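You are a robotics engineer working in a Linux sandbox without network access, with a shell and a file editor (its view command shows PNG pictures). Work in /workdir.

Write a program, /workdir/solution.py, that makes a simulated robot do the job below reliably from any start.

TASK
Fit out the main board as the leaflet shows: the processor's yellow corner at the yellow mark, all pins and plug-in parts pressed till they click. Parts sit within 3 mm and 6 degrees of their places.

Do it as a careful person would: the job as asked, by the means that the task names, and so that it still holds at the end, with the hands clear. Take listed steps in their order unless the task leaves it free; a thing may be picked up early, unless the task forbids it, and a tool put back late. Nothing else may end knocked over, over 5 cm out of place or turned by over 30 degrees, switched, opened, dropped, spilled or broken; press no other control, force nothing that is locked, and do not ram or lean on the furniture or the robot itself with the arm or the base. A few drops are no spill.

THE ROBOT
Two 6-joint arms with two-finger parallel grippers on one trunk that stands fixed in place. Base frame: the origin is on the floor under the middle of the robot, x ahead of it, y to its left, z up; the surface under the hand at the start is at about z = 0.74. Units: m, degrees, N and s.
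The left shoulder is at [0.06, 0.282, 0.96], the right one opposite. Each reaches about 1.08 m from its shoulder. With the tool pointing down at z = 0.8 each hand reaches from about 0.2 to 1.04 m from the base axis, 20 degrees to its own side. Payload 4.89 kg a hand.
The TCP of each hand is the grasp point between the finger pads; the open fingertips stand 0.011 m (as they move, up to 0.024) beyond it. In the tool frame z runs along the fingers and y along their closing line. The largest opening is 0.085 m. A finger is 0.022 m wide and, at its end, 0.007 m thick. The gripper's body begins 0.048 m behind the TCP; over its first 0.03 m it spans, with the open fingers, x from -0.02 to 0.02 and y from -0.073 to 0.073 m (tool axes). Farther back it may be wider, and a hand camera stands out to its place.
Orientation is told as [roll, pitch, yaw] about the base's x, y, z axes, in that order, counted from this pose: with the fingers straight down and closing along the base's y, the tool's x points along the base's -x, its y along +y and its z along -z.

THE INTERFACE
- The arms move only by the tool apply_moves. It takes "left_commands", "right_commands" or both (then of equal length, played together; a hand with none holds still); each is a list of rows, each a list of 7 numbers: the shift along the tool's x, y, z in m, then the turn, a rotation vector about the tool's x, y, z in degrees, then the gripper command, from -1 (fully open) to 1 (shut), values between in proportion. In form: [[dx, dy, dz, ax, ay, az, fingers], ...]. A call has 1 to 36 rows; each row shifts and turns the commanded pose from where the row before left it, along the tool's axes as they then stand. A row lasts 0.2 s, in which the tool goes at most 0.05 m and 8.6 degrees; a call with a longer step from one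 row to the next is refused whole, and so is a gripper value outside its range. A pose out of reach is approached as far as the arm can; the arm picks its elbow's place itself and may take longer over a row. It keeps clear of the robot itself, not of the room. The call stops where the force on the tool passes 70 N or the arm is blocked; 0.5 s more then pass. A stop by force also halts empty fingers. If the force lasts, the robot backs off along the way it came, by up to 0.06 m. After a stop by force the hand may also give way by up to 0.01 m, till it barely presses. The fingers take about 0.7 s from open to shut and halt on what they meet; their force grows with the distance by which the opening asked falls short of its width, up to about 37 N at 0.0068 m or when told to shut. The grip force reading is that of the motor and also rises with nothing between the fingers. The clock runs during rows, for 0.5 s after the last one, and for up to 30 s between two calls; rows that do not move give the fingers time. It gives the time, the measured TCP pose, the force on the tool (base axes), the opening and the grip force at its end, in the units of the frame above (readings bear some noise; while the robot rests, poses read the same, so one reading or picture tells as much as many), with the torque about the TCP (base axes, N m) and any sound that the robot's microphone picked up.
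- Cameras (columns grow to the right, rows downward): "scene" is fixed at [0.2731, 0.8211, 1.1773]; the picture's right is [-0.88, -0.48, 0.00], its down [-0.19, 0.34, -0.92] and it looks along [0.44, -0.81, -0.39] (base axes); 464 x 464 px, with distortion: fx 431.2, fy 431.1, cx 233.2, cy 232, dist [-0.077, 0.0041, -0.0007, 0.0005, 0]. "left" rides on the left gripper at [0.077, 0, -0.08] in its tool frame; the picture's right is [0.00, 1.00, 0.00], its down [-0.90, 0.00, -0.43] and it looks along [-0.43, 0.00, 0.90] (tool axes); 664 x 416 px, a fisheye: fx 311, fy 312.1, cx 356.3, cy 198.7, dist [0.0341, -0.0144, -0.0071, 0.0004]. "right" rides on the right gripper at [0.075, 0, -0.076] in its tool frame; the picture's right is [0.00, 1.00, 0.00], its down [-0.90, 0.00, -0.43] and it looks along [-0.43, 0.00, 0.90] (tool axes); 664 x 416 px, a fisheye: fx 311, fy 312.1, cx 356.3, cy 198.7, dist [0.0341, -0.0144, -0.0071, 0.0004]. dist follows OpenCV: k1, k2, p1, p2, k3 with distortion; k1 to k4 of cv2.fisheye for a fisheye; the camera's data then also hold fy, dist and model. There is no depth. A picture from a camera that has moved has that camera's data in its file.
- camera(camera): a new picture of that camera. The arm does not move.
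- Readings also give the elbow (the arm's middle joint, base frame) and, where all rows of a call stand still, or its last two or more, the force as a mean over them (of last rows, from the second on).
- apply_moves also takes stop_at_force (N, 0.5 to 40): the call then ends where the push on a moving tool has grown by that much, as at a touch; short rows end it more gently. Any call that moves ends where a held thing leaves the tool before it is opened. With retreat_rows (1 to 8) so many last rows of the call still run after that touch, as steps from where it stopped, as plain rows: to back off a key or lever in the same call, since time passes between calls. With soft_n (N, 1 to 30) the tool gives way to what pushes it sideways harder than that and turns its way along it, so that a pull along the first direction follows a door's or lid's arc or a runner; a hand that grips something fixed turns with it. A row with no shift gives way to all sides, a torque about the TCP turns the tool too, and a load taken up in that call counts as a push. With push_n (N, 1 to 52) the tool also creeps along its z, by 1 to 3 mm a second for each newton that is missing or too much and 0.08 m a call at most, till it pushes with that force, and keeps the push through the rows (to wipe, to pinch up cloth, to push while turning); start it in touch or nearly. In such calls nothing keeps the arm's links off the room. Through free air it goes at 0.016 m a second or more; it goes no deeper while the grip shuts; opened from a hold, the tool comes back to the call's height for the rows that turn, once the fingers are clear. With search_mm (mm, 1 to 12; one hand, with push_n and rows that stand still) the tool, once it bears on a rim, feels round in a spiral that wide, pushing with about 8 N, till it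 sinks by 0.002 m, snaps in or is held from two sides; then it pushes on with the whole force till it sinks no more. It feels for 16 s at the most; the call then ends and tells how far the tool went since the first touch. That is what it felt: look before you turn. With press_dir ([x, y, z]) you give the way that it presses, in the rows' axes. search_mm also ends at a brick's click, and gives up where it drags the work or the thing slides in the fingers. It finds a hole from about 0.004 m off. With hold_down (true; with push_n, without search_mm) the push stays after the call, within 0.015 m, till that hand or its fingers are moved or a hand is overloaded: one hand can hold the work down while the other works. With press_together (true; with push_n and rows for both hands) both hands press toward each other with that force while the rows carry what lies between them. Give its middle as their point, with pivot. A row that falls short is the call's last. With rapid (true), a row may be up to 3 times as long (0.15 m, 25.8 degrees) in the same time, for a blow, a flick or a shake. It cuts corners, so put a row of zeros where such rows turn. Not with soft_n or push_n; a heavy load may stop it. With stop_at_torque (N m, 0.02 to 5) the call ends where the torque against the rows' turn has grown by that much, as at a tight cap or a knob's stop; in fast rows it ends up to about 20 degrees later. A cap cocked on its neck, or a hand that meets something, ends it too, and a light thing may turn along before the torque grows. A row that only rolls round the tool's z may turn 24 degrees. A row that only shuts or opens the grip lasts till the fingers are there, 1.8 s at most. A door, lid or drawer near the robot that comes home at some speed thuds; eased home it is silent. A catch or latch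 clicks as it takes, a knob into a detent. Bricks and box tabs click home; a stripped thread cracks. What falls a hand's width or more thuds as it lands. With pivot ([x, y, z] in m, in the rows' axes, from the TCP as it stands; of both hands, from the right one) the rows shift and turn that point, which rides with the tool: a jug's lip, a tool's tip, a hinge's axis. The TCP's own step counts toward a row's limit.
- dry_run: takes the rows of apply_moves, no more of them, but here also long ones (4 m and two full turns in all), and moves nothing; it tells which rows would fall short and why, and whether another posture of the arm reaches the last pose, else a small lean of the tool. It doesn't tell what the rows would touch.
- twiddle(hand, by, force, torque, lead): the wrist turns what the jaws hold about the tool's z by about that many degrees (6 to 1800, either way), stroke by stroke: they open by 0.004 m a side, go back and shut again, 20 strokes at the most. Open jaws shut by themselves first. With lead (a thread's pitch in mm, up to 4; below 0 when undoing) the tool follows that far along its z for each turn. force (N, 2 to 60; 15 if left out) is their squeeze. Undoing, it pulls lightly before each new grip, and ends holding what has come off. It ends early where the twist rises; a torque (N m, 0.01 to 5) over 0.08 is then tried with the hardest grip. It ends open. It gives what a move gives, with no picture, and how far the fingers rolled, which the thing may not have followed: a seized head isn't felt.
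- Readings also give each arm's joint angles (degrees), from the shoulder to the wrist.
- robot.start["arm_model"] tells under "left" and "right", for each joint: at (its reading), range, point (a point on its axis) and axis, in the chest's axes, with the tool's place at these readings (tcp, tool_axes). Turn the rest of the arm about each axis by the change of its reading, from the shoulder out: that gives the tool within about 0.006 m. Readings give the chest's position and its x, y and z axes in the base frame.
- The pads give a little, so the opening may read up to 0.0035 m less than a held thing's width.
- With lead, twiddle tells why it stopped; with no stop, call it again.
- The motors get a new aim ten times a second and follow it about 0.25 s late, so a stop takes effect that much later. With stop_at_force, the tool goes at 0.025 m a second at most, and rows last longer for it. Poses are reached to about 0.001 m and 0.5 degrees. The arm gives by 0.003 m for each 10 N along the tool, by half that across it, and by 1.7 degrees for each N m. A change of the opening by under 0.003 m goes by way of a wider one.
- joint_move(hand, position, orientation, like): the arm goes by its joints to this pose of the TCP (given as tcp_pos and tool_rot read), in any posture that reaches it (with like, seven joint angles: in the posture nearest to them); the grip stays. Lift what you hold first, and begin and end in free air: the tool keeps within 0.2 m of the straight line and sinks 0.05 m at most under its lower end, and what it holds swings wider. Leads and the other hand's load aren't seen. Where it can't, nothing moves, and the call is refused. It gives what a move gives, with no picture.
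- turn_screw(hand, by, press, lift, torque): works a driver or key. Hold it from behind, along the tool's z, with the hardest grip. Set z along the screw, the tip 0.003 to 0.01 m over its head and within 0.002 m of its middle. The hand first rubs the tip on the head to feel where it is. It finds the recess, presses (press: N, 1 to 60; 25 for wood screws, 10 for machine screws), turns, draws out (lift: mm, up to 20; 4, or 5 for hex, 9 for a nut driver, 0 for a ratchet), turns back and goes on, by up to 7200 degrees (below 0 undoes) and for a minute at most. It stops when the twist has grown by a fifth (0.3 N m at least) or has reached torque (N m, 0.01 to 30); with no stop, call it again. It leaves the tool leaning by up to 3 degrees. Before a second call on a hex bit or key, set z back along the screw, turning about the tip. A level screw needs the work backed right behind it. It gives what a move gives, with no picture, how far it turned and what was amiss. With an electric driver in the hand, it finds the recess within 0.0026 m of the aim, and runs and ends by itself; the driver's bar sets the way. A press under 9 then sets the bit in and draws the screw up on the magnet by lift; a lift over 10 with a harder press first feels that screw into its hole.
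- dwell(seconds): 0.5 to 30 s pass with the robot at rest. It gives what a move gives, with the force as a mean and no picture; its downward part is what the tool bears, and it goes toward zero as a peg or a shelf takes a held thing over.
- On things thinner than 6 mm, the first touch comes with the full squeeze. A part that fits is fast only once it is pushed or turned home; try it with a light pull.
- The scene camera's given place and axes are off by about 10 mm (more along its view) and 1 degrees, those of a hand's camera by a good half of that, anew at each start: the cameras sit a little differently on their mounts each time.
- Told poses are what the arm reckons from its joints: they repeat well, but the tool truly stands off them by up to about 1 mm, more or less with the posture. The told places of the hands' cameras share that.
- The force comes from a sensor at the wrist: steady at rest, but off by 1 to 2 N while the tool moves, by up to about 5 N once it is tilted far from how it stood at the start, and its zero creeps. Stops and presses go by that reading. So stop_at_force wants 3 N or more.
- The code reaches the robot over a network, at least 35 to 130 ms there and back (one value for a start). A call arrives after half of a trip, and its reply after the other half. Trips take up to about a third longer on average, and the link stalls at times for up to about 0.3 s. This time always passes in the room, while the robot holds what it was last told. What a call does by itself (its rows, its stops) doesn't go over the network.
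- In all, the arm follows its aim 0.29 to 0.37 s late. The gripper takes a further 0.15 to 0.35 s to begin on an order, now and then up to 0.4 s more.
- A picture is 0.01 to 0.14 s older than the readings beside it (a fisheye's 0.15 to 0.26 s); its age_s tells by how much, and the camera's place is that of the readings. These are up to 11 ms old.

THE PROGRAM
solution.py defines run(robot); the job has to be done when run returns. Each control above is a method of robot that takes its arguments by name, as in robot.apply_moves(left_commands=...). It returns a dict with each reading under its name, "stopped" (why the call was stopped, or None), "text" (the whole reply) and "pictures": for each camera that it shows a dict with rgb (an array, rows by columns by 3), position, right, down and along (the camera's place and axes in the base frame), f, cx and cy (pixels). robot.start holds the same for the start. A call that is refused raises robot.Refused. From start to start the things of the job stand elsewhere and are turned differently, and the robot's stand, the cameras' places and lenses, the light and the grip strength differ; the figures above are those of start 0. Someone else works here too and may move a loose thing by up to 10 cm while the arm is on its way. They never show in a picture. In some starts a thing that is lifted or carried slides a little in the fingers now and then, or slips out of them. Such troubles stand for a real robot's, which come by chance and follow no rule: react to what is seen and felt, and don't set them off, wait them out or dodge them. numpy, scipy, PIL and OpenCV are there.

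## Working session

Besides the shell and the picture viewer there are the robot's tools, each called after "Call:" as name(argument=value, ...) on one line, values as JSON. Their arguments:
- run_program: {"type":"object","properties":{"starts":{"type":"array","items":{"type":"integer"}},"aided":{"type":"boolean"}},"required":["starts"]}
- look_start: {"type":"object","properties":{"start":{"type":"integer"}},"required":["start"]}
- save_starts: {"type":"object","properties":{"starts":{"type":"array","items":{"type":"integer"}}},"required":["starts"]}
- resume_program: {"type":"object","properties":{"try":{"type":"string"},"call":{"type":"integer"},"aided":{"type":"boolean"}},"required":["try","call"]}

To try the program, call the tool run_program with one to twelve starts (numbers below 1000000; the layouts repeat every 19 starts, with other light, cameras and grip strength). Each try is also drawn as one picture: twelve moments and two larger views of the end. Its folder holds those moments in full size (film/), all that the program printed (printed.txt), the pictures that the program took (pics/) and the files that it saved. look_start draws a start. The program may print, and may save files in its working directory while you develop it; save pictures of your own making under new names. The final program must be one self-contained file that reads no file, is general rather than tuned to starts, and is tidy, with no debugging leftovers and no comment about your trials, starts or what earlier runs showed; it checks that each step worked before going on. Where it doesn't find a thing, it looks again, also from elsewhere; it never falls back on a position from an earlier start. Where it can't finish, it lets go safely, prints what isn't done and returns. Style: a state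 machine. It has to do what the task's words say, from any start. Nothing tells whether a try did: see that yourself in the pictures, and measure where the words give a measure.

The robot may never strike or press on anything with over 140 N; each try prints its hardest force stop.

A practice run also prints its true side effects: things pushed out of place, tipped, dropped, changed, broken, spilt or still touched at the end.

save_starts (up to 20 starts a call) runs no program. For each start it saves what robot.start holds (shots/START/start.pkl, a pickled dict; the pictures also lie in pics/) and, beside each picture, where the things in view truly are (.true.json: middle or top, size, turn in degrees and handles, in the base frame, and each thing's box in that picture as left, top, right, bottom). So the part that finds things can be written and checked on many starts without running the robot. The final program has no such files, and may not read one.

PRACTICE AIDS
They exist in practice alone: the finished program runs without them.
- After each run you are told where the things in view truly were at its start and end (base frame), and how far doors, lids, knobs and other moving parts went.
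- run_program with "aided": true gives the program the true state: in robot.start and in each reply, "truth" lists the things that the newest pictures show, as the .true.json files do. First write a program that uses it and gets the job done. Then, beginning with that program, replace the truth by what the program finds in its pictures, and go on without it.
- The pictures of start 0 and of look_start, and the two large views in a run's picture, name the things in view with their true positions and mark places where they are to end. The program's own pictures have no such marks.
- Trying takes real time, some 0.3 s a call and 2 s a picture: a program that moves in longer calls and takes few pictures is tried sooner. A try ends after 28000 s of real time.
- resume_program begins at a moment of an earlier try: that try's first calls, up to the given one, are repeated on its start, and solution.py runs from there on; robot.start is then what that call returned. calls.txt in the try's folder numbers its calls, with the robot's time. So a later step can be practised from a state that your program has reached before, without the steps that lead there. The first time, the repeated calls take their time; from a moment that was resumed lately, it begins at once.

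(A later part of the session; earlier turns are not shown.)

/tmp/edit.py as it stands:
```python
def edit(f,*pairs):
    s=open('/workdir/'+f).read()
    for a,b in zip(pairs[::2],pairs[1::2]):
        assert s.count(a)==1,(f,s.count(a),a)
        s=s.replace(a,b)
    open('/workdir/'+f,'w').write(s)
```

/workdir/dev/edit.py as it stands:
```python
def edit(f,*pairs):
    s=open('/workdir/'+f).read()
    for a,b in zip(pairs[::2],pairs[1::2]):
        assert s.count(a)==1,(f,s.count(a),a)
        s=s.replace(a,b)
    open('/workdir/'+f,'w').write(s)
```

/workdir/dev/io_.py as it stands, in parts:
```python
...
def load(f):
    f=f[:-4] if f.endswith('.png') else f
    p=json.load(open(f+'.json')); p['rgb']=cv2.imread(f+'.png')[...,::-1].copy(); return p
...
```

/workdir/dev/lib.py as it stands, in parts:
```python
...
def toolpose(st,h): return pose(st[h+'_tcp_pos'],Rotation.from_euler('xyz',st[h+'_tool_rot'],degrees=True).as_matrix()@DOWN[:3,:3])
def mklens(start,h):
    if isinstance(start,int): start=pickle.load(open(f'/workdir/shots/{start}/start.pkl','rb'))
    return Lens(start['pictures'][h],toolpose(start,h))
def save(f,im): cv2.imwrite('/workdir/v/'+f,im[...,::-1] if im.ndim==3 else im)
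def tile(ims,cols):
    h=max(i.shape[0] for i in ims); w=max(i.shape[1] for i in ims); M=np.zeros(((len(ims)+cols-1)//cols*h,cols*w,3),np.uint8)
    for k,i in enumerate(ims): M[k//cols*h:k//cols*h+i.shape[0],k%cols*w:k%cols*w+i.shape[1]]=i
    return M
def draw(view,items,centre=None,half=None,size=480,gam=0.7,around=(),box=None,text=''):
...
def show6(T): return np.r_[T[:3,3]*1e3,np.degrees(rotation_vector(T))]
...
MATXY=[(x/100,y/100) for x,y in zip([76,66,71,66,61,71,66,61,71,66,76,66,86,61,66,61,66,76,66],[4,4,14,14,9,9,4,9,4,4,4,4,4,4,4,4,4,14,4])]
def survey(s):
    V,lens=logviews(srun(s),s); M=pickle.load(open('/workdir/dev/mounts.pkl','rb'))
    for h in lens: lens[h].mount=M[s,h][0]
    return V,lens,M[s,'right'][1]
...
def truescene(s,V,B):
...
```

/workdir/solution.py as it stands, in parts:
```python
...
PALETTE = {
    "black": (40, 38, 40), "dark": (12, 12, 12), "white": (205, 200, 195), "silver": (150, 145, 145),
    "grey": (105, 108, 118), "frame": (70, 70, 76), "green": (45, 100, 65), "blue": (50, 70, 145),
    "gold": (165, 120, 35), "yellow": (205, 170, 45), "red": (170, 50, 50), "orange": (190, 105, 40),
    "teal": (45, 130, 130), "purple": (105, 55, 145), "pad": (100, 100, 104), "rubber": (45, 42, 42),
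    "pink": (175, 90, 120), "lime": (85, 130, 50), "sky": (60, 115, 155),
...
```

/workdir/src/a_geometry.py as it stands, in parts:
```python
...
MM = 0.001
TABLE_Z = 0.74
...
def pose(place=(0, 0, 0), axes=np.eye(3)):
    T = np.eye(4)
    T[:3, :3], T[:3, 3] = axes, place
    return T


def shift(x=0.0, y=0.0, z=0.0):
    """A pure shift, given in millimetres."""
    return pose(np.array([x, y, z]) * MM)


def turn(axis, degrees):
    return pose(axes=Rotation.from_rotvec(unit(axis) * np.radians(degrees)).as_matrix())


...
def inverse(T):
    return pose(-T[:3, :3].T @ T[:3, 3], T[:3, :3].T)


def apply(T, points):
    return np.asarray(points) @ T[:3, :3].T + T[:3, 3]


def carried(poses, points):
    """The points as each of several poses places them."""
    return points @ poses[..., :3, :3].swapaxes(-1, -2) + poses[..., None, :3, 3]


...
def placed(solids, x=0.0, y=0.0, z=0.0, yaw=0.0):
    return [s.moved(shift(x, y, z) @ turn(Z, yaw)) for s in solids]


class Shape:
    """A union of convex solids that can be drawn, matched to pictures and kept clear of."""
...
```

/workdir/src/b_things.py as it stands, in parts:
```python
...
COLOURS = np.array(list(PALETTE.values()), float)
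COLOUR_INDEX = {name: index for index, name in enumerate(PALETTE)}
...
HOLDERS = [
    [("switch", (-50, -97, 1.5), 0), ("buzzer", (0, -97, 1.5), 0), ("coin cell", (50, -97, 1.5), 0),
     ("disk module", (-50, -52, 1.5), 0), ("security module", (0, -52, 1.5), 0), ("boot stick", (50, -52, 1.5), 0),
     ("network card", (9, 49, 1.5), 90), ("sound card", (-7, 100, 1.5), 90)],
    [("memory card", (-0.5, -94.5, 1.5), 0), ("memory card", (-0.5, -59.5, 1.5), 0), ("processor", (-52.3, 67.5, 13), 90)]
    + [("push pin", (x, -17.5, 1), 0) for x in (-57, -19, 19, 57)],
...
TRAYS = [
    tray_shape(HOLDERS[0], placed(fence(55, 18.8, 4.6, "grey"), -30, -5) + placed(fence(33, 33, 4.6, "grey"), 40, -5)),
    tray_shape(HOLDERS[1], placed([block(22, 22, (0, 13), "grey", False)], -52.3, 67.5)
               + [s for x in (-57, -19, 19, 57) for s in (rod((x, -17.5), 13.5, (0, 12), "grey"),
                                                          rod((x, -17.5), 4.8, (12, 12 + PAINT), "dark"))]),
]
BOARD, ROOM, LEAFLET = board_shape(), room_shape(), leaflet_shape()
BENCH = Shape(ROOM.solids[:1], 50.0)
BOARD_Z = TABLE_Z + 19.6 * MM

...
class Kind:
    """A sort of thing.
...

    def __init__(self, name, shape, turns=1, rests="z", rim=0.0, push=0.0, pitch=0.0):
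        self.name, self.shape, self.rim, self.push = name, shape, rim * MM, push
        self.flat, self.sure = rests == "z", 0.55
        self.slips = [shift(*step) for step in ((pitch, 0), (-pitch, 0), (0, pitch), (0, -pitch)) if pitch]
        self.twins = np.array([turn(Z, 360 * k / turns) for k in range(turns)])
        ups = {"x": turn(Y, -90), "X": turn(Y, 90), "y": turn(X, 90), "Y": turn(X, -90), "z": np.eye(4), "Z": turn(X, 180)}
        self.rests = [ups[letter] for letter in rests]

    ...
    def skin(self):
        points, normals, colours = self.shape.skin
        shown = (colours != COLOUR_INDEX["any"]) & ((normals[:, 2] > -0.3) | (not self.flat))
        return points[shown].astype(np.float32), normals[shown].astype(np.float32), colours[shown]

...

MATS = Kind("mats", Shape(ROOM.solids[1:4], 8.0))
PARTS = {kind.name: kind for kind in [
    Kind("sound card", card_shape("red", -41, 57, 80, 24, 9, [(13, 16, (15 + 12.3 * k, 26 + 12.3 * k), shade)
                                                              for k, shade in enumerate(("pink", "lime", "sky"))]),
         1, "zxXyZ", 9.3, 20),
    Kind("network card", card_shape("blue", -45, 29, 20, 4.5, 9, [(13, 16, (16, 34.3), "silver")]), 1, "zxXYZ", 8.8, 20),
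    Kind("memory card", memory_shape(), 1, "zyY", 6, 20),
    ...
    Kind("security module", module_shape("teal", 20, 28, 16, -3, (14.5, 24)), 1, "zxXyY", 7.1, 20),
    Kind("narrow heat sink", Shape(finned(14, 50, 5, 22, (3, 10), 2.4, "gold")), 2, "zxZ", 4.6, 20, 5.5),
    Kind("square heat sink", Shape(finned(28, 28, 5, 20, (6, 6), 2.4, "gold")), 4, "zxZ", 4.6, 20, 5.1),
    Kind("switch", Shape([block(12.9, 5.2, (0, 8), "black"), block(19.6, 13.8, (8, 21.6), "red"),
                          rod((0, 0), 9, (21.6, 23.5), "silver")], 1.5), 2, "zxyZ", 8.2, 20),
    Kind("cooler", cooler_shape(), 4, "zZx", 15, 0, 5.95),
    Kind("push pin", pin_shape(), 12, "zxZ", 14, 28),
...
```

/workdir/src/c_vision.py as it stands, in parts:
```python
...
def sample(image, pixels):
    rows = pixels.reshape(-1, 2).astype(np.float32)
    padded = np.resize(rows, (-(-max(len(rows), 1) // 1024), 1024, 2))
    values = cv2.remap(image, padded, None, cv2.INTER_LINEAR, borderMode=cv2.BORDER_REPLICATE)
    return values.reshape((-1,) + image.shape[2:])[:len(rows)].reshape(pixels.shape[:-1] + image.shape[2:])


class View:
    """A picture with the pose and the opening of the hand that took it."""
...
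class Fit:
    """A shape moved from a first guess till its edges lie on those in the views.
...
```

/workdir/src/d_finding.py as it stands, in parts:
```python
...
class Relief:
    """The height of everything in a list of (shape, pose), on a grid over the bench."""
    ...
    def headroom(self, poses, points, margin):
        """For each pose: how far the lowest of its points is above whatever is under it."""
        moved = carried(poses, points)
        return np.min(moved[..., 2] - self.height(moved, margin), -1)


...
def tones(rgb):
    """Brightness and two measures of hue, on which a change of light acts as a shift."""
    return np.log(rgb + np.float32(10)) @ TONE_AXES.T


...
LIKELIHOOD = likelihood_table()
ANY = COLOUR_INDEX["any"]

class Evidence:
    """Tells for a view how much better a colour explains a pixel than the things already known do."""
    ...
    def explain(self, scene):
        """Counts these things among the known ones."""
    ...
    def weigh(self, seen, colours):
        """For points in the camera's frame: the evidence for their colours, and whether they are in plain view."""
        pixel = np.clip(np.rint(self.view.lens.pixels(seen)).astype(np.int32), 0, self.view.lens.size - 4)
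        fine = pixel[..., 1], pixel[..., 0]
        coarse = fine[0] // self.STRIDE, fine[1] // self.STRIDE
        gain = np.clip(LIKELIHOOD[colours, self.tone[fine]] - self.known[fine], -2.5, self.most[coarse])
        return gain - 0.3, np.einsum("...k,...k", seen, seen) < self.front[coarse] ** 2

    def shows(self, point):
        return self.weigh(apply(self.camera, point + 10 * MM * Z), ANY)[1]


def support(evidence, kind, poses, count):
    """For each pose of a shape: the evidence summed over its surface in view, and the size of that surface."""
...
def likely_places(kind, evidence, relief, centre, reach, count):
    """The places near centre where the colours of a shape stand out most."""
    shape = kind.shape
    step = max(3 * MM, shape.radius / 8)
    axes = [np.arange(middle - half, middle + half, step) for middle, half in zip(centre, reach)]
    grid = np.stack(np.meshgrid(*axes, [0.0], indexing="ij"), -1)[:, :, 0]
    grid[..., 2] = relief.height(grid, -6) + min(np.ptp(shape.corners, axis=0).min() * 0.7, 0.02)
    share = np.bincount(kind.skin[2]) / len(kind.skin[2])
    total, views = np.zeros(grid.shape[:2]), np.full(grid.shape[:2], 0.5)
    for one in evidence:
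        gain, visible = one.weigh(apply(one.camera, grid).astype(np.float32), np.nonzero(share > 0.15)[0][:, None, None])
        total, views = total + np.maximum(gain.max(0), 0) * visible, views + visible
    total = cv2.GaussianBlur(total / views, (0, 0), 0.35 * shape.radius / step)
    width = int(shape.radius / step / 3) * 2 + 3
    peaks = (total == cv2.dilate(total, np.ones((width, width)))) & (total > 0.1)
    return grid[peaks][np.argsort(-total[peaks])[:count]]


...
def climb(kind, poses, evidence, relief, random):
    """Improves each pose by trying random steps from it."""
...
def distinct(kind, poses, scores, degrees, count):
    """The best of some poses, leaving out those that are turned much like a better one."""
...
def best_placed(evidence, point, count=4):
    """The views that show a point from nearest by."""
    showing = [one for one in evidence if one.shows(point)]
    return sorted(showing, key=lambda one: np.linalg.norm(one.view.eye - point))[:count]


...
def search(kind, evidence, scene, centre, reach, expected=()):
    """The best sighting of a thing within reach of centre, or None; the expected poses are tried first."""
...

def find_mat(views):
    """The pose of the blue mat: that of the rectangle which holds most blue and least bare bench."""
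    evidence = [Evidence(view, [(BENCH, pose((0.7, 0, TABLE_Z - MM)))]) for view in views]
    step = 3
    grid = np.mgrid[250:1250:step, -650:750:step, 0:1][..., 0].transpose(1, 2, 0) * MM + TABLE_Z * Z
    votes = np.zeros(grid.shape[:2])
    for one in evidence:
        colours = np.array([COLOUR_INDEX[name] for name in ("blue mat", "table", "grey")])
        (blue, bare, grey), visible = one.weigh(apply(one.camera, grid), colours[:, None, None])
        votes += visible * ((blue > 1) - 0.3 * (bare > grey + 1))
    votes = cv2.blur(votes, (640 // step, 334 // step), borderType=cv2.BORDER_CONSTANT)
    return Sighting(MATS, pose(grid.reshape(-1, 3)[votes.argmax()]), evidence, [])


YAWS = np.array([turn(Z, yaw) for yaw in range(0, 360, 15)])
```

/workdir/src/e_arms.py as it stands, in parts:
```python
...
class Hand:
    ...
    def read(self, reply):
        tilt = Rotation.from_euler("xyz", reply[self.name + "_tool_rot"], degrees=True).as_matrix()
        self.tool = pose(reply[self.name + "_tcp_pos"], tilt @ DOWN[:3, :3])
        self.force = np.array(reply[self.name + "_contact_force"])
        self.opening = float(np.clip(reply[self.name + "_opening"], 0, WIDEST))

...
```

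```bash
cd /workdir && cat > /tmp/e.py <<'E'
exec(open('/workdir/dev/edit.py').read())
edit('src/d_finding.py','''        gain, visible = one.weigh(apply(one.camera, grid).astype(np.float32), np.nonzero(share > 0.15)[0][:, None, None])
        total, views = total + np.maximum(gain.max(0), 0) * visible, views + visible''','''        gain, visible = one.weigh(apply(one.camera, grid).astype(np.float32), main[:, None, None])
        total, views = total + np.tensordot(share[main], np.maximum(gain, 0), 1) * visible, views + visible''',
'''    total, views = np.zeros''','''    main = np.nonzero(share > 0.4 * share.max())[0]
    total, views = np.zeros''','(total > 0.1)','(total > 0.05)',
'''np.bincount(kind.skin[2]) / len(kind.skin[2])''','''np.bincount(kind.skin[2], kind.skin[1][:, 2] ** 2 if kind.flat else None) / len(kind.skin[2])''')
edit('src/b_things.py','''pitch=0.0):''','''slips=()):''','''        self.slips = [shift(*step) for step in ((pitch, 0), (-pitch, 0), (0, pitch), (0, -pitch)) if pitch]
''','','self.flat, self.sure = rests == "z", 0.55','self.flat, self.slips, self.sure = rests == "z", slips, 0.55',
'20, 5.5)','20, fin_slips(5.5))','20, 5.1)','20, fin_slips(5.1))','0, 5.95)','0, fin_slips(5.95))',
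'''MATS = Kind(''','''def fin_slips(pitch):
    return [shift(pitch, 0), shift(-pitch, 0), shift(0, pitch), shift(0, -pitch)]


MATS = Kind(''')
open('/workdir/src/b_things.py','a').write('''

def stocked(tray, holders):
    """A tray with the parts in it that tell it from the other one."""
    parts = [s for name, place, yaw in holders for s in placed(PARTS[name].shape.solids, *place, yaw=yaw)]
    return Kind("tray", Shape(tray.solids + parts, 3.0), slips=[turn(Z, 180)])


STOCKED_TRAYS = [stocked(TRAYS[0], HOLDERS[0][2:6]), stocked(TRAYS[1], HOLDERS[1][:3])]
''')
E
python3 /tmp/e.py;  cat > /tmp/a.py <<'E'
exec(open('/workdir/dev/lib.py').read())
for s in map(int,sys.argv[1:]):
    V,lens,B=survey(s); true=truescene(s,V,B); t=time.time()
    r=find_mat(V[2:10]); print(s,'mat %.2f'%r.score,show6(inverse(true[0][1])@r.pose)[[0,1,5]].round(1),end='')
    sc=[(ROOM,r.pose)]; M=r.pose; E=[Evidence(v,sc) for v in V[:12]]
    for n,k,T in (('board',Kind('b',BOARD),B),('leaflet',Kind('l',LEAFLET),true[1][1]),('tray1',STOCKED_TRAYS[1],true[4][1]),('tray0',STOCKED_TRAYS[0],true[3][1])):
        r=search(k,E,sc,M[:2,3] if n!='leaflet' else M[:2,3]+(0.25,0),(0.3,0.4) if n!='leaflet' else (0.05,0.05),[M@shift(178)] if n=='leaflet' else [])
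        if r is None: print(n,'NONE',end=''); continue
        print('  ',n,'%.2f %.2f'%(r.score,r.merit),show6(inverse(T)@r.pose)[[0,1,5]].round(1),end='')
        sc.append((k.shape,r.pose))
        for e in E: e.explain(sc[-1:])
    print(' %.1fs'%(time.time()-t))
E
(python3 /tmp/a.py 0 1 2 3 4 5 6 7 8 9 > /tmp/o1 2>&1 & python3 /tmp/a.py 10 11 12 13 14 15 16 17 18 > /tmp/o2 2>&1; wait; cat /tmp/o1 /tmp/o2)
```

```text
0 mat 0.34 [  0.8 178.2  -0. ]   board 0.62 0.69 [-0.5  0.5  0. ]   leaflet 0.06 -0.06 [  3.  177.7   1.9]   tray1 0.45 0.48 [-0.5 -0.2 -0.1]   tray0 0.52 0.67 [ 0.9  0.5 -0.1] 8.6s
1 mat 0.60 [ 0.9 -0.3 -0. ]   board 0.52 0.59 [-0.7 -0.6  0.1]   leaflet 0.20 0.15 [-0.8 -1.5  0.2]   tray1 0.50 0.65 [ 0.3 -0.  -0.5]   tray0 0.43 0.58 [-0.5 -0.3  0.4] 8.1s
2 mat 0.36 [  0.7 134.8  -0. ]board NONE   leaflet 0.57 0.48 [ -8.5 139.9  -1.4]   tray1 0.42 0.48 [ 0.5 -0.4  0.3]   tray0 0.44 0.59 [ 0.5  0.6 -0.1] 7.7s
3 mat 0.31 [ 0.4 64.9  0.1]   board 0.52 0.59 [ 0.9 -0.9 -0. ]   leaflet 0.28 0.24 [-1.7 66.8  0. ]   tray1 0.13 0.28 [-482.9  -44.3 -175.6]   tray0 0.23 0.34 [484.7   2.8  -4.6] 10.6s
4 mat 0.61 [ 0.1 -0.4 -0. ]   board 0.60 0.67 [ 0.3 -0.3  0.1]   leaflet 0.23 0.17 [-2.4  0.6 -1.3]   tray1 0.48 0.63 [-0.1  0.1  0.1]   tray0 0.44 0.59 [ 0.7 -0.3  0. ] 8.3s
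5 mat 0.65 [ 0.3 -0.2  0. ]   board 0.57 0.65 [ 0.1 -0.2  0. ]   leaflet 0.64 0.62 [-2.   2.   0.2]   tray1 0.47 0.62 [1.  0.6 0.3]   tray0 0.47 0.62 [ 0.2 -0.8  0.1] 8.1s
6 mat 0.68 [0.7 0.5 0. ]   board 0.62 0.70 [-0.2  0.1  0. ]   leaflet 0.63 0.58 [-1.4  5.2  0.1]   tray1 0.43 0.58 [-0.7  0.  -0.1]   tray0 0.51 0.66 [-0.8  0.   0.1] 8.0s
7 mat 0.66 [ 1.  -0.1  0. ]   board 0.60 0.67 [-0.3  0.5 -0. ]   leaflet 0.56 0.52 [-0.6 -1.2  0. ]   tray1 0.43 0.58 [ 0.5  0.3 -0.2]   tray0 0.46 0.61 [0.3 0.  0.3] 7.6s
8 mat 0.33 [  0.7 135.9  -0.1]   board 0.52 0.58 [-0.1  0.4 -0. ]   leaflet 0.44 0.38 [ -0.9 139.6  -0.1]   tray1 0.43 0.50 [ 1.  -0.7 -0.1]   tray0 0.43 0.58 [0.8 0.2 0.1] 6.5s
9 mat 0.40 [  0.8 149.7  -0. ]   board 0.59 0.67 [ 0.3 -0.2 -0. ]   leaflet 0.32 0.28 [  1.3 150.3  -1.1]   tray1 0.51 0.54 [0.7 0.3 0.3]   tray0 0.40 0.55 [ 0.1 -0.1  0.2] 7.3s
10 mat 0.30 [  0.4 166.3   0.1]   board 0.47 0.54 [ 0.2 -0.1  0. ]   leaflet 0.02 0.10 [ 23.4 184.3 -72.5]   tray1 0.17 0.32 [-462.8  -14.3   -2.2]   tray0 0.26 0.30 [ 461.7   30.5 -177.8] 6.8s
11 mat 0.37 [  0.2 129.2   0.1]   board 0.51 0.57 [-0.1 -0.7  0.2]   leaflet 0.34 0.30 [ -2.2 124.1   0.2]   tray1 0.14 0.29 [-512.1  -48.5    2.9]   tray0 0.25 0.26 [514.8  21.1 176.8] 6.0s
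12 mat 0.08 [-409.7  570.6    0.1]board NONE   leaflet 0.04 -0.10 [-411.2  569.6    0.9]tray1 NONEtray0 NONE 2.1s
13 mat 0.61 [ 0.3 -0.2  0. ]   board 0.56 0.62 [0.7 0.1 0. ]   leaflet 0.59 0.53 [-1.4 -0.9  0. ]   tray1 0.49 0.64 [-0.3 -0.4  0.1]   tray0 0.47 0.62 [ 0.2 -0.5  0.1] 8.4s
14 mat 0.60 [ 0.7  0.3 -0. ]   board 0.58 0.64 [ 0.2  0.3 -0. ]   leaflet 0.49 0.44 [-1.2  1.  -0.1]   tray1 0.47 0.62 [-0.2  0.1  0.4]   tray0 0.46 0.61 [ 0.4  0.3 -0. ] 8.7s
15 mat 0.66 [ 1.  -0.4 -0. ]   board 0.57 0.63 [-0.  0.  0.]   leaflet 0.31 0.22 [-0.2  1.1 -0.6]   tray1 0.51 0.66 [1.1 1.  0.4]   tray0 0.50 0.65 [ 0.4  0.6 -0. ] 7.7s
16 mat 0.36 [  0.4 139.7   0. ]   board 0.59 0.65 [ 0.4 -0.4  0.1]   leaflet 0.44 0.38 [ -1.7 140.3   0.1]   tray1 0.21 0.36 [-456.     0.2   -0. ]   tray0 0.27 0.36 [ 455.7    0.3 -180. ] 7.7s
17 mat 0.07 [ 410.6 -595.5   -0.4]board NONEleaflet NONEtray1 NONEtray0 NONE 1.7s
18 mat 0.63 [ 0.9 -0.7 -0. ]   board 0.57 0.61 [ 0.4  0.3 -0. ]   leaflet 0.49 0.45 [-1.1 -2.4 -0.2]   tray1 0.43 0.58 [1.  0.4 0.3]   tray0 0.48 0.63 [ 1.1  0.8 -0.1] 7.1s
```

```bash
cd /workdir && cat > /tmp/e.py <<'E'
s=open('/workdir/src/d_finding.py').read()
a=s.index('def find_mat'); b=s.index('\n\nYAWS')
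s=s[:a]+'''def find_mat(views):
    """Roughly where the blue mat is: in the rectangle that holds most blue and least bare bench."""
    step = 4
    grid = np.mgrid[300:1200:step, -600:700:step, 0:1][..., 0].transpose(1, 2, 0) * MM + TABLE_Z * Z
    votes = np.zeros(grid.shape[:2])
    for view in views:
        pixels = view.pixels(grid)
        shown = view.lens.shows(pixels)
        tone = tones(sample(cv2.blur(view.rgb, (3, 3)), pixels))
        tone -= np.median(tone[shown & (tone[..., 0] > np.percentile(tone[shown, 0], 80))], 0) - tones(COLOURS[TABLE])
        blue = np.linalg.norm((tone - tones(COLOURS[COLOUR_INDEX["blue mat"]]))[..., 1:], axis=2) < 0.17
        votes += shown * (blue - 0.3 * (tone[..., 0] > tones(COLOURS[TABLE])[0] - 0.25))
    votes = cv2.blur(votes, (640 // step, 334 // step), borderType=cv2.BORDER_CONSTANT)
    return pose(grid.reshape(-1, 3)[votes.argmax()])
'''+s[b:]
s=s.replace('ANY = COLOUR_INDEX["any"]','ANY, TABLE = COLOUR_INDEX["any"], COLOUR_INDEX["table"]')
open('/workdir/src/d_finding.py','w').write(s)
s=open('/workdir/src/b_things.py').read()
s=s.replace('BENCH = Shape(ROOM.solids[:1], 50.0)\n','').replace('MATS = Kind("mats", Shape(ROOM.solids[1:4], 8.0))\n','').replace('BOARD_Z = TABLE_Z','MATS = Shape(ROOM.solids[1:4], 8.0)\nBOARD_Z = TABLE_Z')
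open('/workdir/src/b_things.py','w').write(s)
s=open('/tmp/a.py').read()
s=s.replace("    r=find_mat(V[2:10]); print(s,","""    st=pickle.load(open(f'/workdir/shots/{s}/start.pkl','rb'))
    V0=[View(st['pictures'][h]['rgb'],mklens(st,h),toolpose(st,h),0.085) for h in('left','right')]
    M=find_mat(V0); r=Fit(MATS,M,V[:12],(20,20,.1,.05,.05,2),reaches=(25,10,4,2)); print(s,show6(inverse(true[0][1])@M)[[0,1]].round(0),""")
open('/tmp/a.py','w').write(s)
E
python3 /tmp/e.py; (python3 /tmp/a.py 0 1 2 3 4 5 6 7 8 9 > /tmp/o1 2>&1 & python3 /tmp/a.py 10 11 12 13 14 15 16 17 18 > /tmp/o2 2>&1; wait; cat /tmp/o1 /tmp/o2)
```

```text
0 [ 3. -4.] mat 0.57 [ 0.1 -0.1 -0.1]   board 0.61 0.69 [-0.3  0.5  0. ]   leaflet 0.65 0.57 [-3.6 -1.1  0.6]   tray1 0.46 0.61 [-0.6 -0.3 -0.1]   tray0 0.53 0.68 [ 1.   0.5 -0.1] 7.4s
1 [-1.  0.] mat 0.58 [ 0.4 -0.4 -0. ]   board 0.52 0.59 [-0.7 -0.6  0.1]   leaflet 0.39 0.34 [-2.5 -0.7  0.9]   tray1 0.50 0.65 [ 0.3 -0.  -0.5]   tray0 0.43 0.58 [-0.5 -0.2  0.4] 8.1s
2 [-3. -8.] mat 0.65 [ 0.2 -0.5 -0. ]board NONE   leaflet 0.27 0.22 [ 4.2  7.9 -2.7]   tray1 0.40 0.55 [ 0.6 -0.2  0.4]   tray0 0.44 0.59 [ 0.5  0.6 -0.1] 6.7s
3 [7. 4.] mat 0.50 [0.2 0.6 0.1]   board 0.52 0.59 [ 0.9 -0.9 -0. ]   leaflet 0.56 0.51 [-1.7  2.1  0. ]   tray1 0.45 0.60 [-0.3  0.8  0.5]   tray0 0.43 0.58 [ 0.3 -0.7 -0.6] 8.1s
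4 [ 5. -2.] mat 0.64 [ 0.  -0.3 -0. ]   board 0.60 0.67 [ 0.3 -0.3  0.1]   leaflet 0.23 0.17 [-2.4  0.5 -1.2]   tray1 0.48 0.63 [-0.1  0.1  0.1]   tray0 0.44 0.59 [ 0.7 -0.3  0.1] 8.4s
5 [-3.  2.] mat 0.66 [ 0.1 -0.2  0. ]   board 0.57 0.65 [ 0.1 -0.2  0. ]   leaflet 0.62 0.60 [-1.9  1.9  0.2]   tray1 0.47 0.62 [1.  0.6 0.3]   tray0 0.46 0.61 [ 0.2 -0.8  0.1] 6.4s
6 [-1.  8.] mat 0.67 [0.4 0.4 0. ]   board 0.62 0.70 [-0.2  0.1  0. ]   leaflet 0.63 0.58 [-1.5 -1.9  0.1]   tray1 0.43 0.58 [-0.7  0.  -0.1]   tray0 0.51 0.66 [-0.8  0.   0.1] 8.4s
7 [9. 2.] mat 0.66 [ 0.7 -0.1  0. ]   board 0.60 0.67 [-0.3  0.5 -0. ]   leaflet 0.55 0.51 [-0.7 -1.   0.1]   tray1 0.43 0.58 [ 0.5  0.3 -0.2]   tray0 0.46 0.61 [0.3 0.1 0.3] 7.7s
8 [-7.  0.] mat 0.65 [ 0.1 -1.  -0.1]   board 0.52 0.58 [-0.1  0.4 -0. ]   leaflet 0.47 0.41 [-1.2 -2.3  0. ]   tray1 0.44 0.59 [ 1.3 -0.6  0.1]   tray0 0.44 0.59 [0.8 0.2 0.1] 7.0s
9 [-5.  0.] mat 0.69 [ 0.4 -0.  -0. ]   board 0.59 0.67 [ 0.3 -0.2 -0. ]   leaflet 0.56 0.52 [-1.6  2.2 -0. ]   tray1 0.55 0.70 [0.5 0.4 0.4]   tray0 0.43 0.58 [-0.  -0.1  0.1] 5.0s
10 [-5.  0.] mat 0.59 [ 0.1 -0.1  0.1]   board 0.47 0.54 [ 0.2 -0.1  0. ]   leaflet 0.11 -0.01 [ 2.4  4.8 -0.4]   tray1 0.35 0.50 [0.3 0.7 0.1]   tray0 0.40 0.55 [-0.3 -0.4 -0.2] 7.3s
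11 [-1.  4.] mat 0.47 [-0.2 -0.1  0. ]   board 0.51 0.57 [-0.1 -0.7  0.2]   leaflet 0.49 0.45 [-1.9  1.1  0.3]   tray1 0.44 0.59 [ 0.4  0.6 -0.1]   tray0 0.39 0.54 [ 0.5 -0.8 -0.1] 7.9s
12 [3. 0.] mat 0.59 [ 0.7 -0.3  0. ]   board 0.61 0.67 [-0.1  0.7  0.1]   leaflet 0.08 -0.12 [1.3 1.8 0.2]   tray1 0.44 0.59 [0.8 1.8 0.2]   tray0 0.49 0.64 [-0.2  0.3  0.1] 8.4s
13 [-3.  0.] mat 0.58 [-0.1 -0.3 -0. ]   board 0.56 0.62 [0.7 0.1 0. ]   leaflet 0.61 0.55 [-1.6 -0.2 -0. ]   tray1 0.49 0.64 [-0.3 -0.4  0.1]   tray0 0.46 0.61 [ 0.2 -0.5  0.1] 8.4s
14 [3. 0.] mat 0.58 [ 0.3  0.2 -0. ]   board 0.58 0.64 [ 0.2  0.3 -0. ]   leaflet 0.52 0.47 [-1.3 -1.8 -0.2]   tray1 0.47 0.62 [-0.2  0.1  0.4]   tray0 0.46 0.61 [ 0.4  0.3 -0. ] 8.3s
15 [-7. -4.] mat 0.63 [ 0.6 -0.4 -0. ]   board 0.57 0.63 [-0.  0.  0.]   leaflet 0.31 0.22 [-0.4  0.8 -0.6]   tray1 0.51 0.66 [1.1 1.  0.4]   tray0 0.50 0.65 [ 0.4  0.6 -0. ] 5.5s
16 [-5. -4.] mat 0.60 [ 0.1 -0.2  0. ]   board 0.59 0.65 [ 0.4 -0.4  0.1]   leaflet 0.61 0.57 [-1.8 -2.1 -0. ]   tray1 0.48 0.63 [0.  0.2 0.1]   tray0 0.49 0.64 [ 0.5 -0.4 -0.2] 8.0s
17 [-5.  4.] mat 0.46 [ 0.7 -0.8 -0. ]board NONE   leaflet 0.31 0.14 [ 3.7 -3.5  2. ]   tray1 0.43 0.58 [-0.5  0.5 -0.1]   tray0 0.43 0.58 [ 0.6  0.2 -0.3] 7.1s
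18 [ 3. 12.] mat 0.65 [ 0.6 -0.7 -0.1]   board 0.57 0.61 [ 0.4  0.3 -0. ]   leaflet 0.50 0.47 [-1.2 -2.6 -0.1]   tray1 0.43 0.58 [1.  0.4 0.4]   tray0 0.48 0.63 [ 1.1  0.8 -0.1] 6.0s
```

```bash
cd /workdir && cat > /tmp/b.py <<'E'
exec(open('/workdir/dev/lib.py').read())
ims=[]
for s in (2,4,10,12,15,17):
    V,lens,B=survey(s); true=truescene(s,V,B); L=true[1][1]@shift(-2)
    ims.append(draw(V[6],[(LEAFLET,L)],box=(0,0,664,416),size=664,text=str(s)))
    if s in (2,17):
        E=[Evidence(v,true[:1]) for v in V[:12]]; k=Kind('b',BOARD); R=Relief([])
        P=likely_places(k,E,R,MATXY[s],(0.3,0.4),14); print(B[:3,3],P,[len(best_placed(E,p)) for p in P])
        near=best_placed(E,B[:3,3]); print(support(near,k,B[None],1500),[e.gain for e in near])
        pts,n,c=[x[:3000] for x in k.skin]; e=near[0]; g,vis=e.weigh(apply(e.camera@B,pts),c); up=(n[:,2]>.5)&vis
        for i in np.unique(c[up]): print(list(PALETTE)[i],(up&(c==i)).sum(),g[up&(c==i)].mean().round(2),np.median(sample(e.view.rgb,e.view.pixels(apply(B,pts[up&(c==i)])))/e.gain,0))
save('o.png',tile(ims,3))
E
python3 /tmp/b.py
```

```text
[0.7  0.15 0.76] [[0.69 0.16 0.76]
 [0.91 0.02 0.76]] [4, 4]
(array([1.31]), array([1.88])) [array([0.91, 0.88, 0.82], dtype=float32), array([0.9 , 0.86, 0.81], dtype=float32), array([0.74, 0.76, 0.75], dtype=float32), array([0.8 , 0.81, 0.81], dtype=float32)]
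black 156 0.45 [31.94 31.88 27.9 ]
dark 52 -1.7 [28.63 37.01 67.93]
white 90 0.73 [136.01 130.95 104.32]
silver 33 2.54 [131.05 120.7  110.38]
frame 282 -0.86 [52.86 71.74 57.01]
green 979 1.46 [39.65 68.32 47.31]
blue 77 1.42 [ 47.36  66.04 103.1 ]
gold 39 1.61 [125.55  92.23  26.69]
red 10 0.35 [81.5  34.16 27.9 ]
orange 4 1.07 [87.55 43.84 18.8 ]
teal 5 1.97 [50.66 88.82 84.91]
purple 9 2.7 [ 87.    55.79 112.81]
[0.7  0.13 0.76] [[ 0.7   0.14  0.76]
 [ 0.94 -0.06  0.76]] [4, 4]
(array([1.81]), array([2.19])) [array([0.99, 0.96, 1.  ], dtype=float32), array([0.86, 0.84, 0.88], dtype=float32), array([0.91, 0.89, 0.92], dtype=float32), array([1.01, 0.95, 0.95], dtype=float32)]
black 156 1.31 [35.5  36.3  33.89]
dark 52 -1.52 [28.4  36.3  65.78]
white 95 0.86 [144.03 130.66 102.66]
silver 31 2.66 [146.06 135.85 127.58]
frame 292 -0.9 [54.77 75.7  62.79]
green 987 1.45 [43.62 72.59 53.82]
blue 77 1.39 [ 51.73  69.48 108.64]
gold 39 1.72 [140.99 104.74  33.89]
red 10 1.08 [97.88 44.07 39.87]
orange 4 0.59 [86.72 40.96 15.95]
teal 5 2.39 [ 55.79 101.63  96.68]
purple 9 2.7 [ 95.35  65.33 120.61]
```

View /workdir/v/o.png

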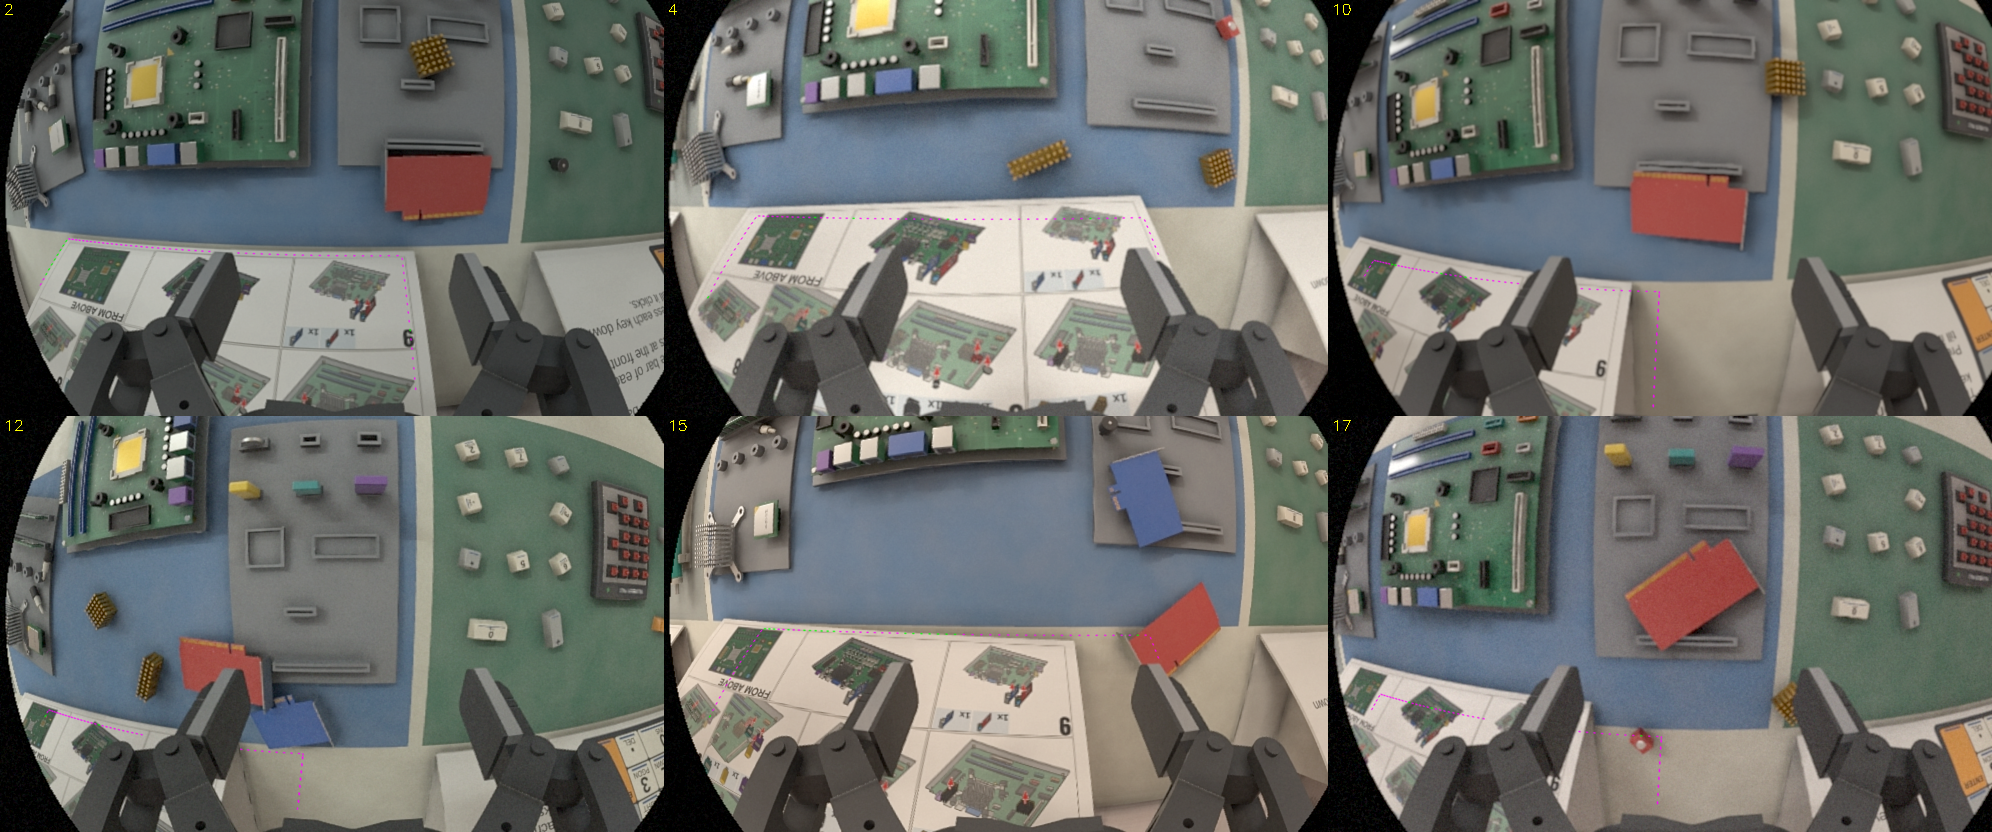

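```bash
cd /workdir && cat > /tmp/b.py <<'E'
exec(open('/workdir/dev/lib.py').read())
for s in (2,17):
    V,lens,B=survey(s); true=truescene(s,V,B)
    E=[Evidence(v,true[:1]) for v in V[:12]]; kind=Kind('b',BOARD); relief=Relief([])
    place=likely_places(kind,E,relief,MATXY[s],(0.3,0.4),14)[0]; evidence=best_placed(E,place)
    shape, random = kind.shape, np.random.default_rng(0)
    poses = np.repeat([yaw @ rest for rest in kind.rests for yaw in YAWS], 20 if kind.flat else 7, 0)
    offsets = random.normal(size=(len(poses), 3)) * shape.radius * 0.22 * (1, 1, 0)
    poses[:, :3, 3] = place + offsets - poses[:, :3, :3] @ shape.middle
    poses[:, 2, 3] -= relief.headroom(poses, shape.tips, -6)
    poses = distinct(kind, poses, support(evidence, kind, poses, 120)[0], 50, 7)
    for p,x in zip(poses,support(evidence, kind, poses, 1500)[0]): print(show6(inverse(B)@p),x)
    poses = climb(kind, poses, evidence, relief, random)
    for p,x in zip(poses,support(evidence, kind, poses, 1500)[0]): print('  ',show6(inverse(B)@p),x)
E
python3 /tmp/b.py
```

```text
[ 0.11  1.57  0.74  0.1  -0.01  0.65] 1.233335862093365
[-63.66   7.69   0.73   0.05  -0.12 120.65] -0.9817514795249338
[-75.67 -80.35   0.57   0.08  -0.07  60.65] -1.5252886189365247
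[-58.67 -14.39   0.7    0.09   0.07 -89.35] -1.488176390191912
[ -57.95    3.09    0.73    0.02    0.16 -179.35] -0.9029589484028017
   [ 0.12  0.86  0.74  0.1  -0.02  0.9 ] 1.2780713312059506
   [-69.98  21.21   0.76   0.04  -0.12 126.14] -0.9080082880041849
   [-92.93 -80.05   0.57   0.09  -0.06  57.63] -1.3964449513545456
   [ -43.4   -21.06    0.69    0.08    0.09 -109.35] -1.2051343465903184
   [ -63.97    3.09    0.73    0.03    0.16 -176.58] -0.8643783572455112
[ 3.15  2.74 -0.07  0.05 -0.02  1.92] 0.8699359536804191
[ -8.21 -26.63  -0.1    0.02  -0.06  91.92] -1.2500070363813691
[  -0.17  -65.58   -0.13    0.06    0.04 -118.08] -0.9970596138440508
[ 12.7  -69.42  -0.13   0.06   0.01 -58.08] -1.0225569954042755
[-32.31 -38.23  -0.12  -0.01  -0.08 151.92] -1.4991886685336142
   [-0.88  0.99 -0.07  0.05 -0.02  0.4 ] 1.6287480120136364
   [-11.45 -29.57  -0.1    0.03  -0.06  86.25] -1.215607018763844
   [  -1.19  -65.47   -0.13    0.06    0.04 -121.22] -0.9730533185164204
   [ 27.82 -67.53  -0.12   0.06   0.01 -57.49] -0.926585655223411
   [-16.74 -37.95  -0.11  -0.01  -0.08 148.84] -1.4034359276227955
```

```bash
cd /workdir && cat > /tmp/e.py <<'E'
exec(open('/workdir/dev/edit.py').read())
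edit('src/d_finding.py','''    poses = np.repeat([yaw @ rest for rest in kind.rests for yaw in YAWS], 20 if kind.flat else 7, 0)
    offsets = random.normal(size=(len(poses), 3)) * shape.radius * 0.22 * (1, 1, 0)
''','''    poses = np.repeat([yaw @ rest for rest in kind.rests for yaw in YAWS], 24 if kind.flat else 3, 0)
    offsets = random.normal(size=(len(poses), 3)) * min(shape.radius * 0.22, 0.02) * (1, 1, 0)
''','support(evidence, kind, poses, 120)[0], 50, 7)','support(evidence, kind, poses, 240 if kind.flat else 120)[0], 50, 7)',
'range(0, 360, 15)])','range(0, 360, 5)])',
'''YAWS = np''','''def find_leaflet(views, room):
    """The pose of the leaflet: the one at which its border stands out brightest from what is round it."""
    foot = [((-7, y, 0), (2, y, 4)) for y in range(-200, 201, 10)]
    sides = [((z * np.tan(np.radians(30)), side * 215, z), (z * np.tan(np.radians(30)), side * 206, z))
             for side in (-1, 1) for z in range(5, 120, 7)]
    poses = np.array([room @ shift(x, y) @ turn(Z, yaw) for x in range(120, 200, 4) for y in range(-100, 101, 5)
                      for yaw in np.arange(-9, 9.1, 1.5)])
    points, votes = carried(poses, np.array(foot + sides).reshape(-1, 3) * MM).astype(np.float32), 0
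    for view in views:
        pixels = view.pixels(points)
        outer, inner = sample(tones(cv2.blur(view.rgb, (3, 3)))[..., 0], pixels).reshape(len(poses), -1, 2).T
        pale = inner > np.log(np.percentile(view.rgb, 90)) - 0.25
        votes = votes + np.sum(np.clip(inner - outer, -0.2, 0.25) * pale * view.lens.shows(pixels[:, 1::2]).T, 0)
    return poses[votes.argmax()]


YAWS = np''')
s=open('/tmp/a.py').read()
s=s.replace("('leaflet',Kind('l',LEAFLET),true[1][1]),","")
s=s.replace("    print(' %.1fs'","""    L=find_leaflet(V[4:8],M); f=Fit(LEAFLET,L,V[4:8],(3,3,.1,.1,.1,1),sc,(4,2)); print(' leaf',show6(inverse(M)@L)[[0,1,5]],'%.2f'%f.score,show6(inverse(M)@f.pose)[[0,1,5]].round(0),end='')
    save(f'l{s}.png',np.hstack([draw(v,[(LEAFLET,L)],box=(0,116,664,416),size=400,text=str(s)) for v in V[4:8:2]]+[draw(V[5],[(LEAFLET,L)],box=(0,116,664,416),size=400)])[:,:])
    print(' %.1fs'""")
open('/tmp/a.py','w').write(s)
E
python3 /tmp/e.py; (python3 /tmp/a.py 0 1 2 3 4 5 6 7 8 9 > /tmp/o1 2>&1 & python3 /tmp/a.py 10 11 12 13 14 15 16 17 18 > /tmp/o2 2>&1; wait; cat /tmp/o1 /tmp/o2 | cut -c 38-); python3 -c "
import cv2,numpy as np
I=[cv2.imread(f'/workdir/v/l{s}.png')[:,400:] for s in (1,2,4,9,10,12,15,17,3,8)]
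cv2.imwrite('/workdir/v/o.png',np.hstack([np.vstack(I[:5]),np.vstack(I[5:])]))"
```

```text
   board 0.61 0.69 [-0.3  0.5  0. ]   tray1 0.46 0.61 [-0.6 -0.3 -0.1]   tray0 0.53 0.68 [ 1.   0.5 -0. ] leaf [176.  -0.   0.] 0.65 [174.  -1.   1.] 9.2s
   board 0.52 0.59 [-0.6 -0.6  0.1]   tray1 0.50 0.65 [ 0.3 -0.  -0.5]   tray0 0.43 0.58 [-0.5 -0.2  0.4] leaf [176.  -30.    1.5] 0.51 [176. -29.   1.] 9.0s
   board 0.55 0.61 [ 0.1  0.4 -0. ]   tray1 0.40 0.55 [ 0.5 -0.2  0.4]   tray0 0.44 0.59 [ 0.5  0.6 -0.1] leaf [172.   10.    1.5] 0.67 [168.  11.   1.] 8.4s
ard 0.52 0.59 [ 0.9 -0.9 -0. ]   tray1 0.45 0.60 [-0.3  0.8  0.5]   tray0 0.43 0.58 [ 0.3 -0.7 -0.6] leaf [176.   0.   0.] 0.52 [176.   1.   0.] 10.5s
   board 0.60 0.67 [ 0.3 -0.3  0.1]   tray1 0.48 0.63 [-0.1  0.1  0.1]   tray0 0.44 0.59 [ 0.7 -0.3  0. ] leaf [160.   -5.    1.5] 0.44 [161.  -6.   1.] 9.2s
   board 0.57 0.65 [ 0.1 -0.2  0. ]   tray1 0.47 0.62 [1.  0.6 0.3]   tray0 0.46 0.61 [ 0.2 -0.8  0.1] leaf [176.   0.   0.] 0.58 [176.   2.   0.] 8.3s
board 0.62 0.70 [-0.2  0.1  0. ]   tray1 0.43 0.58 [-0.7  0.  -0.1]   tray0 0.51 0.66 [-0.8  0.   0.1] leaf [176.   0.   0.] 0.57 [176.  -1.  -0.] 9.4s
 board 0.60 0.67 [-0.3  0.5 -0. ]   tray1 0.43 0.58 [ 0.5  0.3 -0.2]   tray0 0.46 0.61 [0.3 0.1 0.3] leaf [176.   0.   0.] 0.51 [176.   2.  -0.] 9.3s
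   board 0.52 0.58 [-0.1  0.4 -0. ]   tray1 0.44 0.59 [ 1.3 -0.6  0.1]   tray0 0.44 0.59 [0.8 0.2 0.1] leaf [176.   0.   0.] 0.46 [176.   1.  -0.] 9.4s
   board 0.59 0.67 [ 0.3 -0.2 -0. ]   tray1 0.55 0.70 [0.5 0.4 0.4]   tray0 0.43 0.58 [-0.  -0.1  0.1] leaf [176.  -0.   0.] 0.57 [176.   2.   0.] 6.1s
]   board 0.47 0.54 [ 0.2 -0.1  0. ]   tray1 0.35 0.50 [0.3 0.7 0.1]   tray0 0.40 0.55 [-0.3 -0.4 -0.2] leaf [156. -25.  -3.] 0.67 [155. -25.  -3.] 9.0s
]   board 0.51 0.57 [-0.1 -0.7  0.2]   tray1 0.44 0.59 [ 0.4  0.6 -0.1]   tray0 0.39 0.54 [ 0.5 -0.8 -0.1] leaf [176.   0.   0.] 0.52 [176.   1.   0.] 9.8s
  board 0.61 0.67 [-0.1  0.7  0.1]   tray1 0.44 0.59 [0.8 1.8 0.2]   tray0 0.49 0.64 [-0.1  0.3  0.1] leaf [160.  -35.   -1.5] 0.10 [160. -36.  -1.] 9.4s
]   board 0.56 0.62 [0.7 0.1 0. ]   tray1 0.49 0.64 [-0.3 -0.4  0.1]   tray0 0.46 0.61 [ 0.2 -0.5  0.1] leaf [176.   0.   0.] 0.56 [177.  -2.   0.] 11.2s
oard NONE   tray1 0.47 0.62 [-0.2  0.1  0.4]   tray0 0.46 0.61 [ 0.4  0.3 -0. ] leaf [176.   0.   0.] 0.53 [177.  -2.  -0.] 8.6s
]   board 0.57 0.63 [-0.  0.  0.]   tray1 0.51 0.66 [1.1 1.  0.4]   tray0 0.50 0.65 [ 0.4  0.6 -0. ] leaf [172.  -75.   -1.5] 0.51 [171. -73.  -2.] 6.3s
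]   board 0.59 0.65 [ 0.4 -0.4  0.1]   tray1 0.48 0.63 [0.1 0.2 0.1]   tray0 0.49 0.64 [ 0.5 -0.4 -0.2] leaf [176.   0.   0.] 0.56 [176.  -2.   0.] 9.9s
]   board 0.58 0.66 [ 0.3 -0.3 -0.1]   tray1 0.43 0.58 [-0.4  0.5 -0. ]   tray0 0.43 0.58 [ 0.6  0.2 -0.3] leaf [132.  -65.   -1.5] 0.56 [129. -66.  -1.] 9.6s
]   board 0.57 0.61 [ 0.4  0.3 -0. ]   tray1 0.43 0.58 [1.  0.4 0.4]   tray0 0.48 0.63 [ 1.1  0.8 -0.1] leaf [176.   0.   0.] 0.53 [176.  -2.  -0.] 7.3s
```

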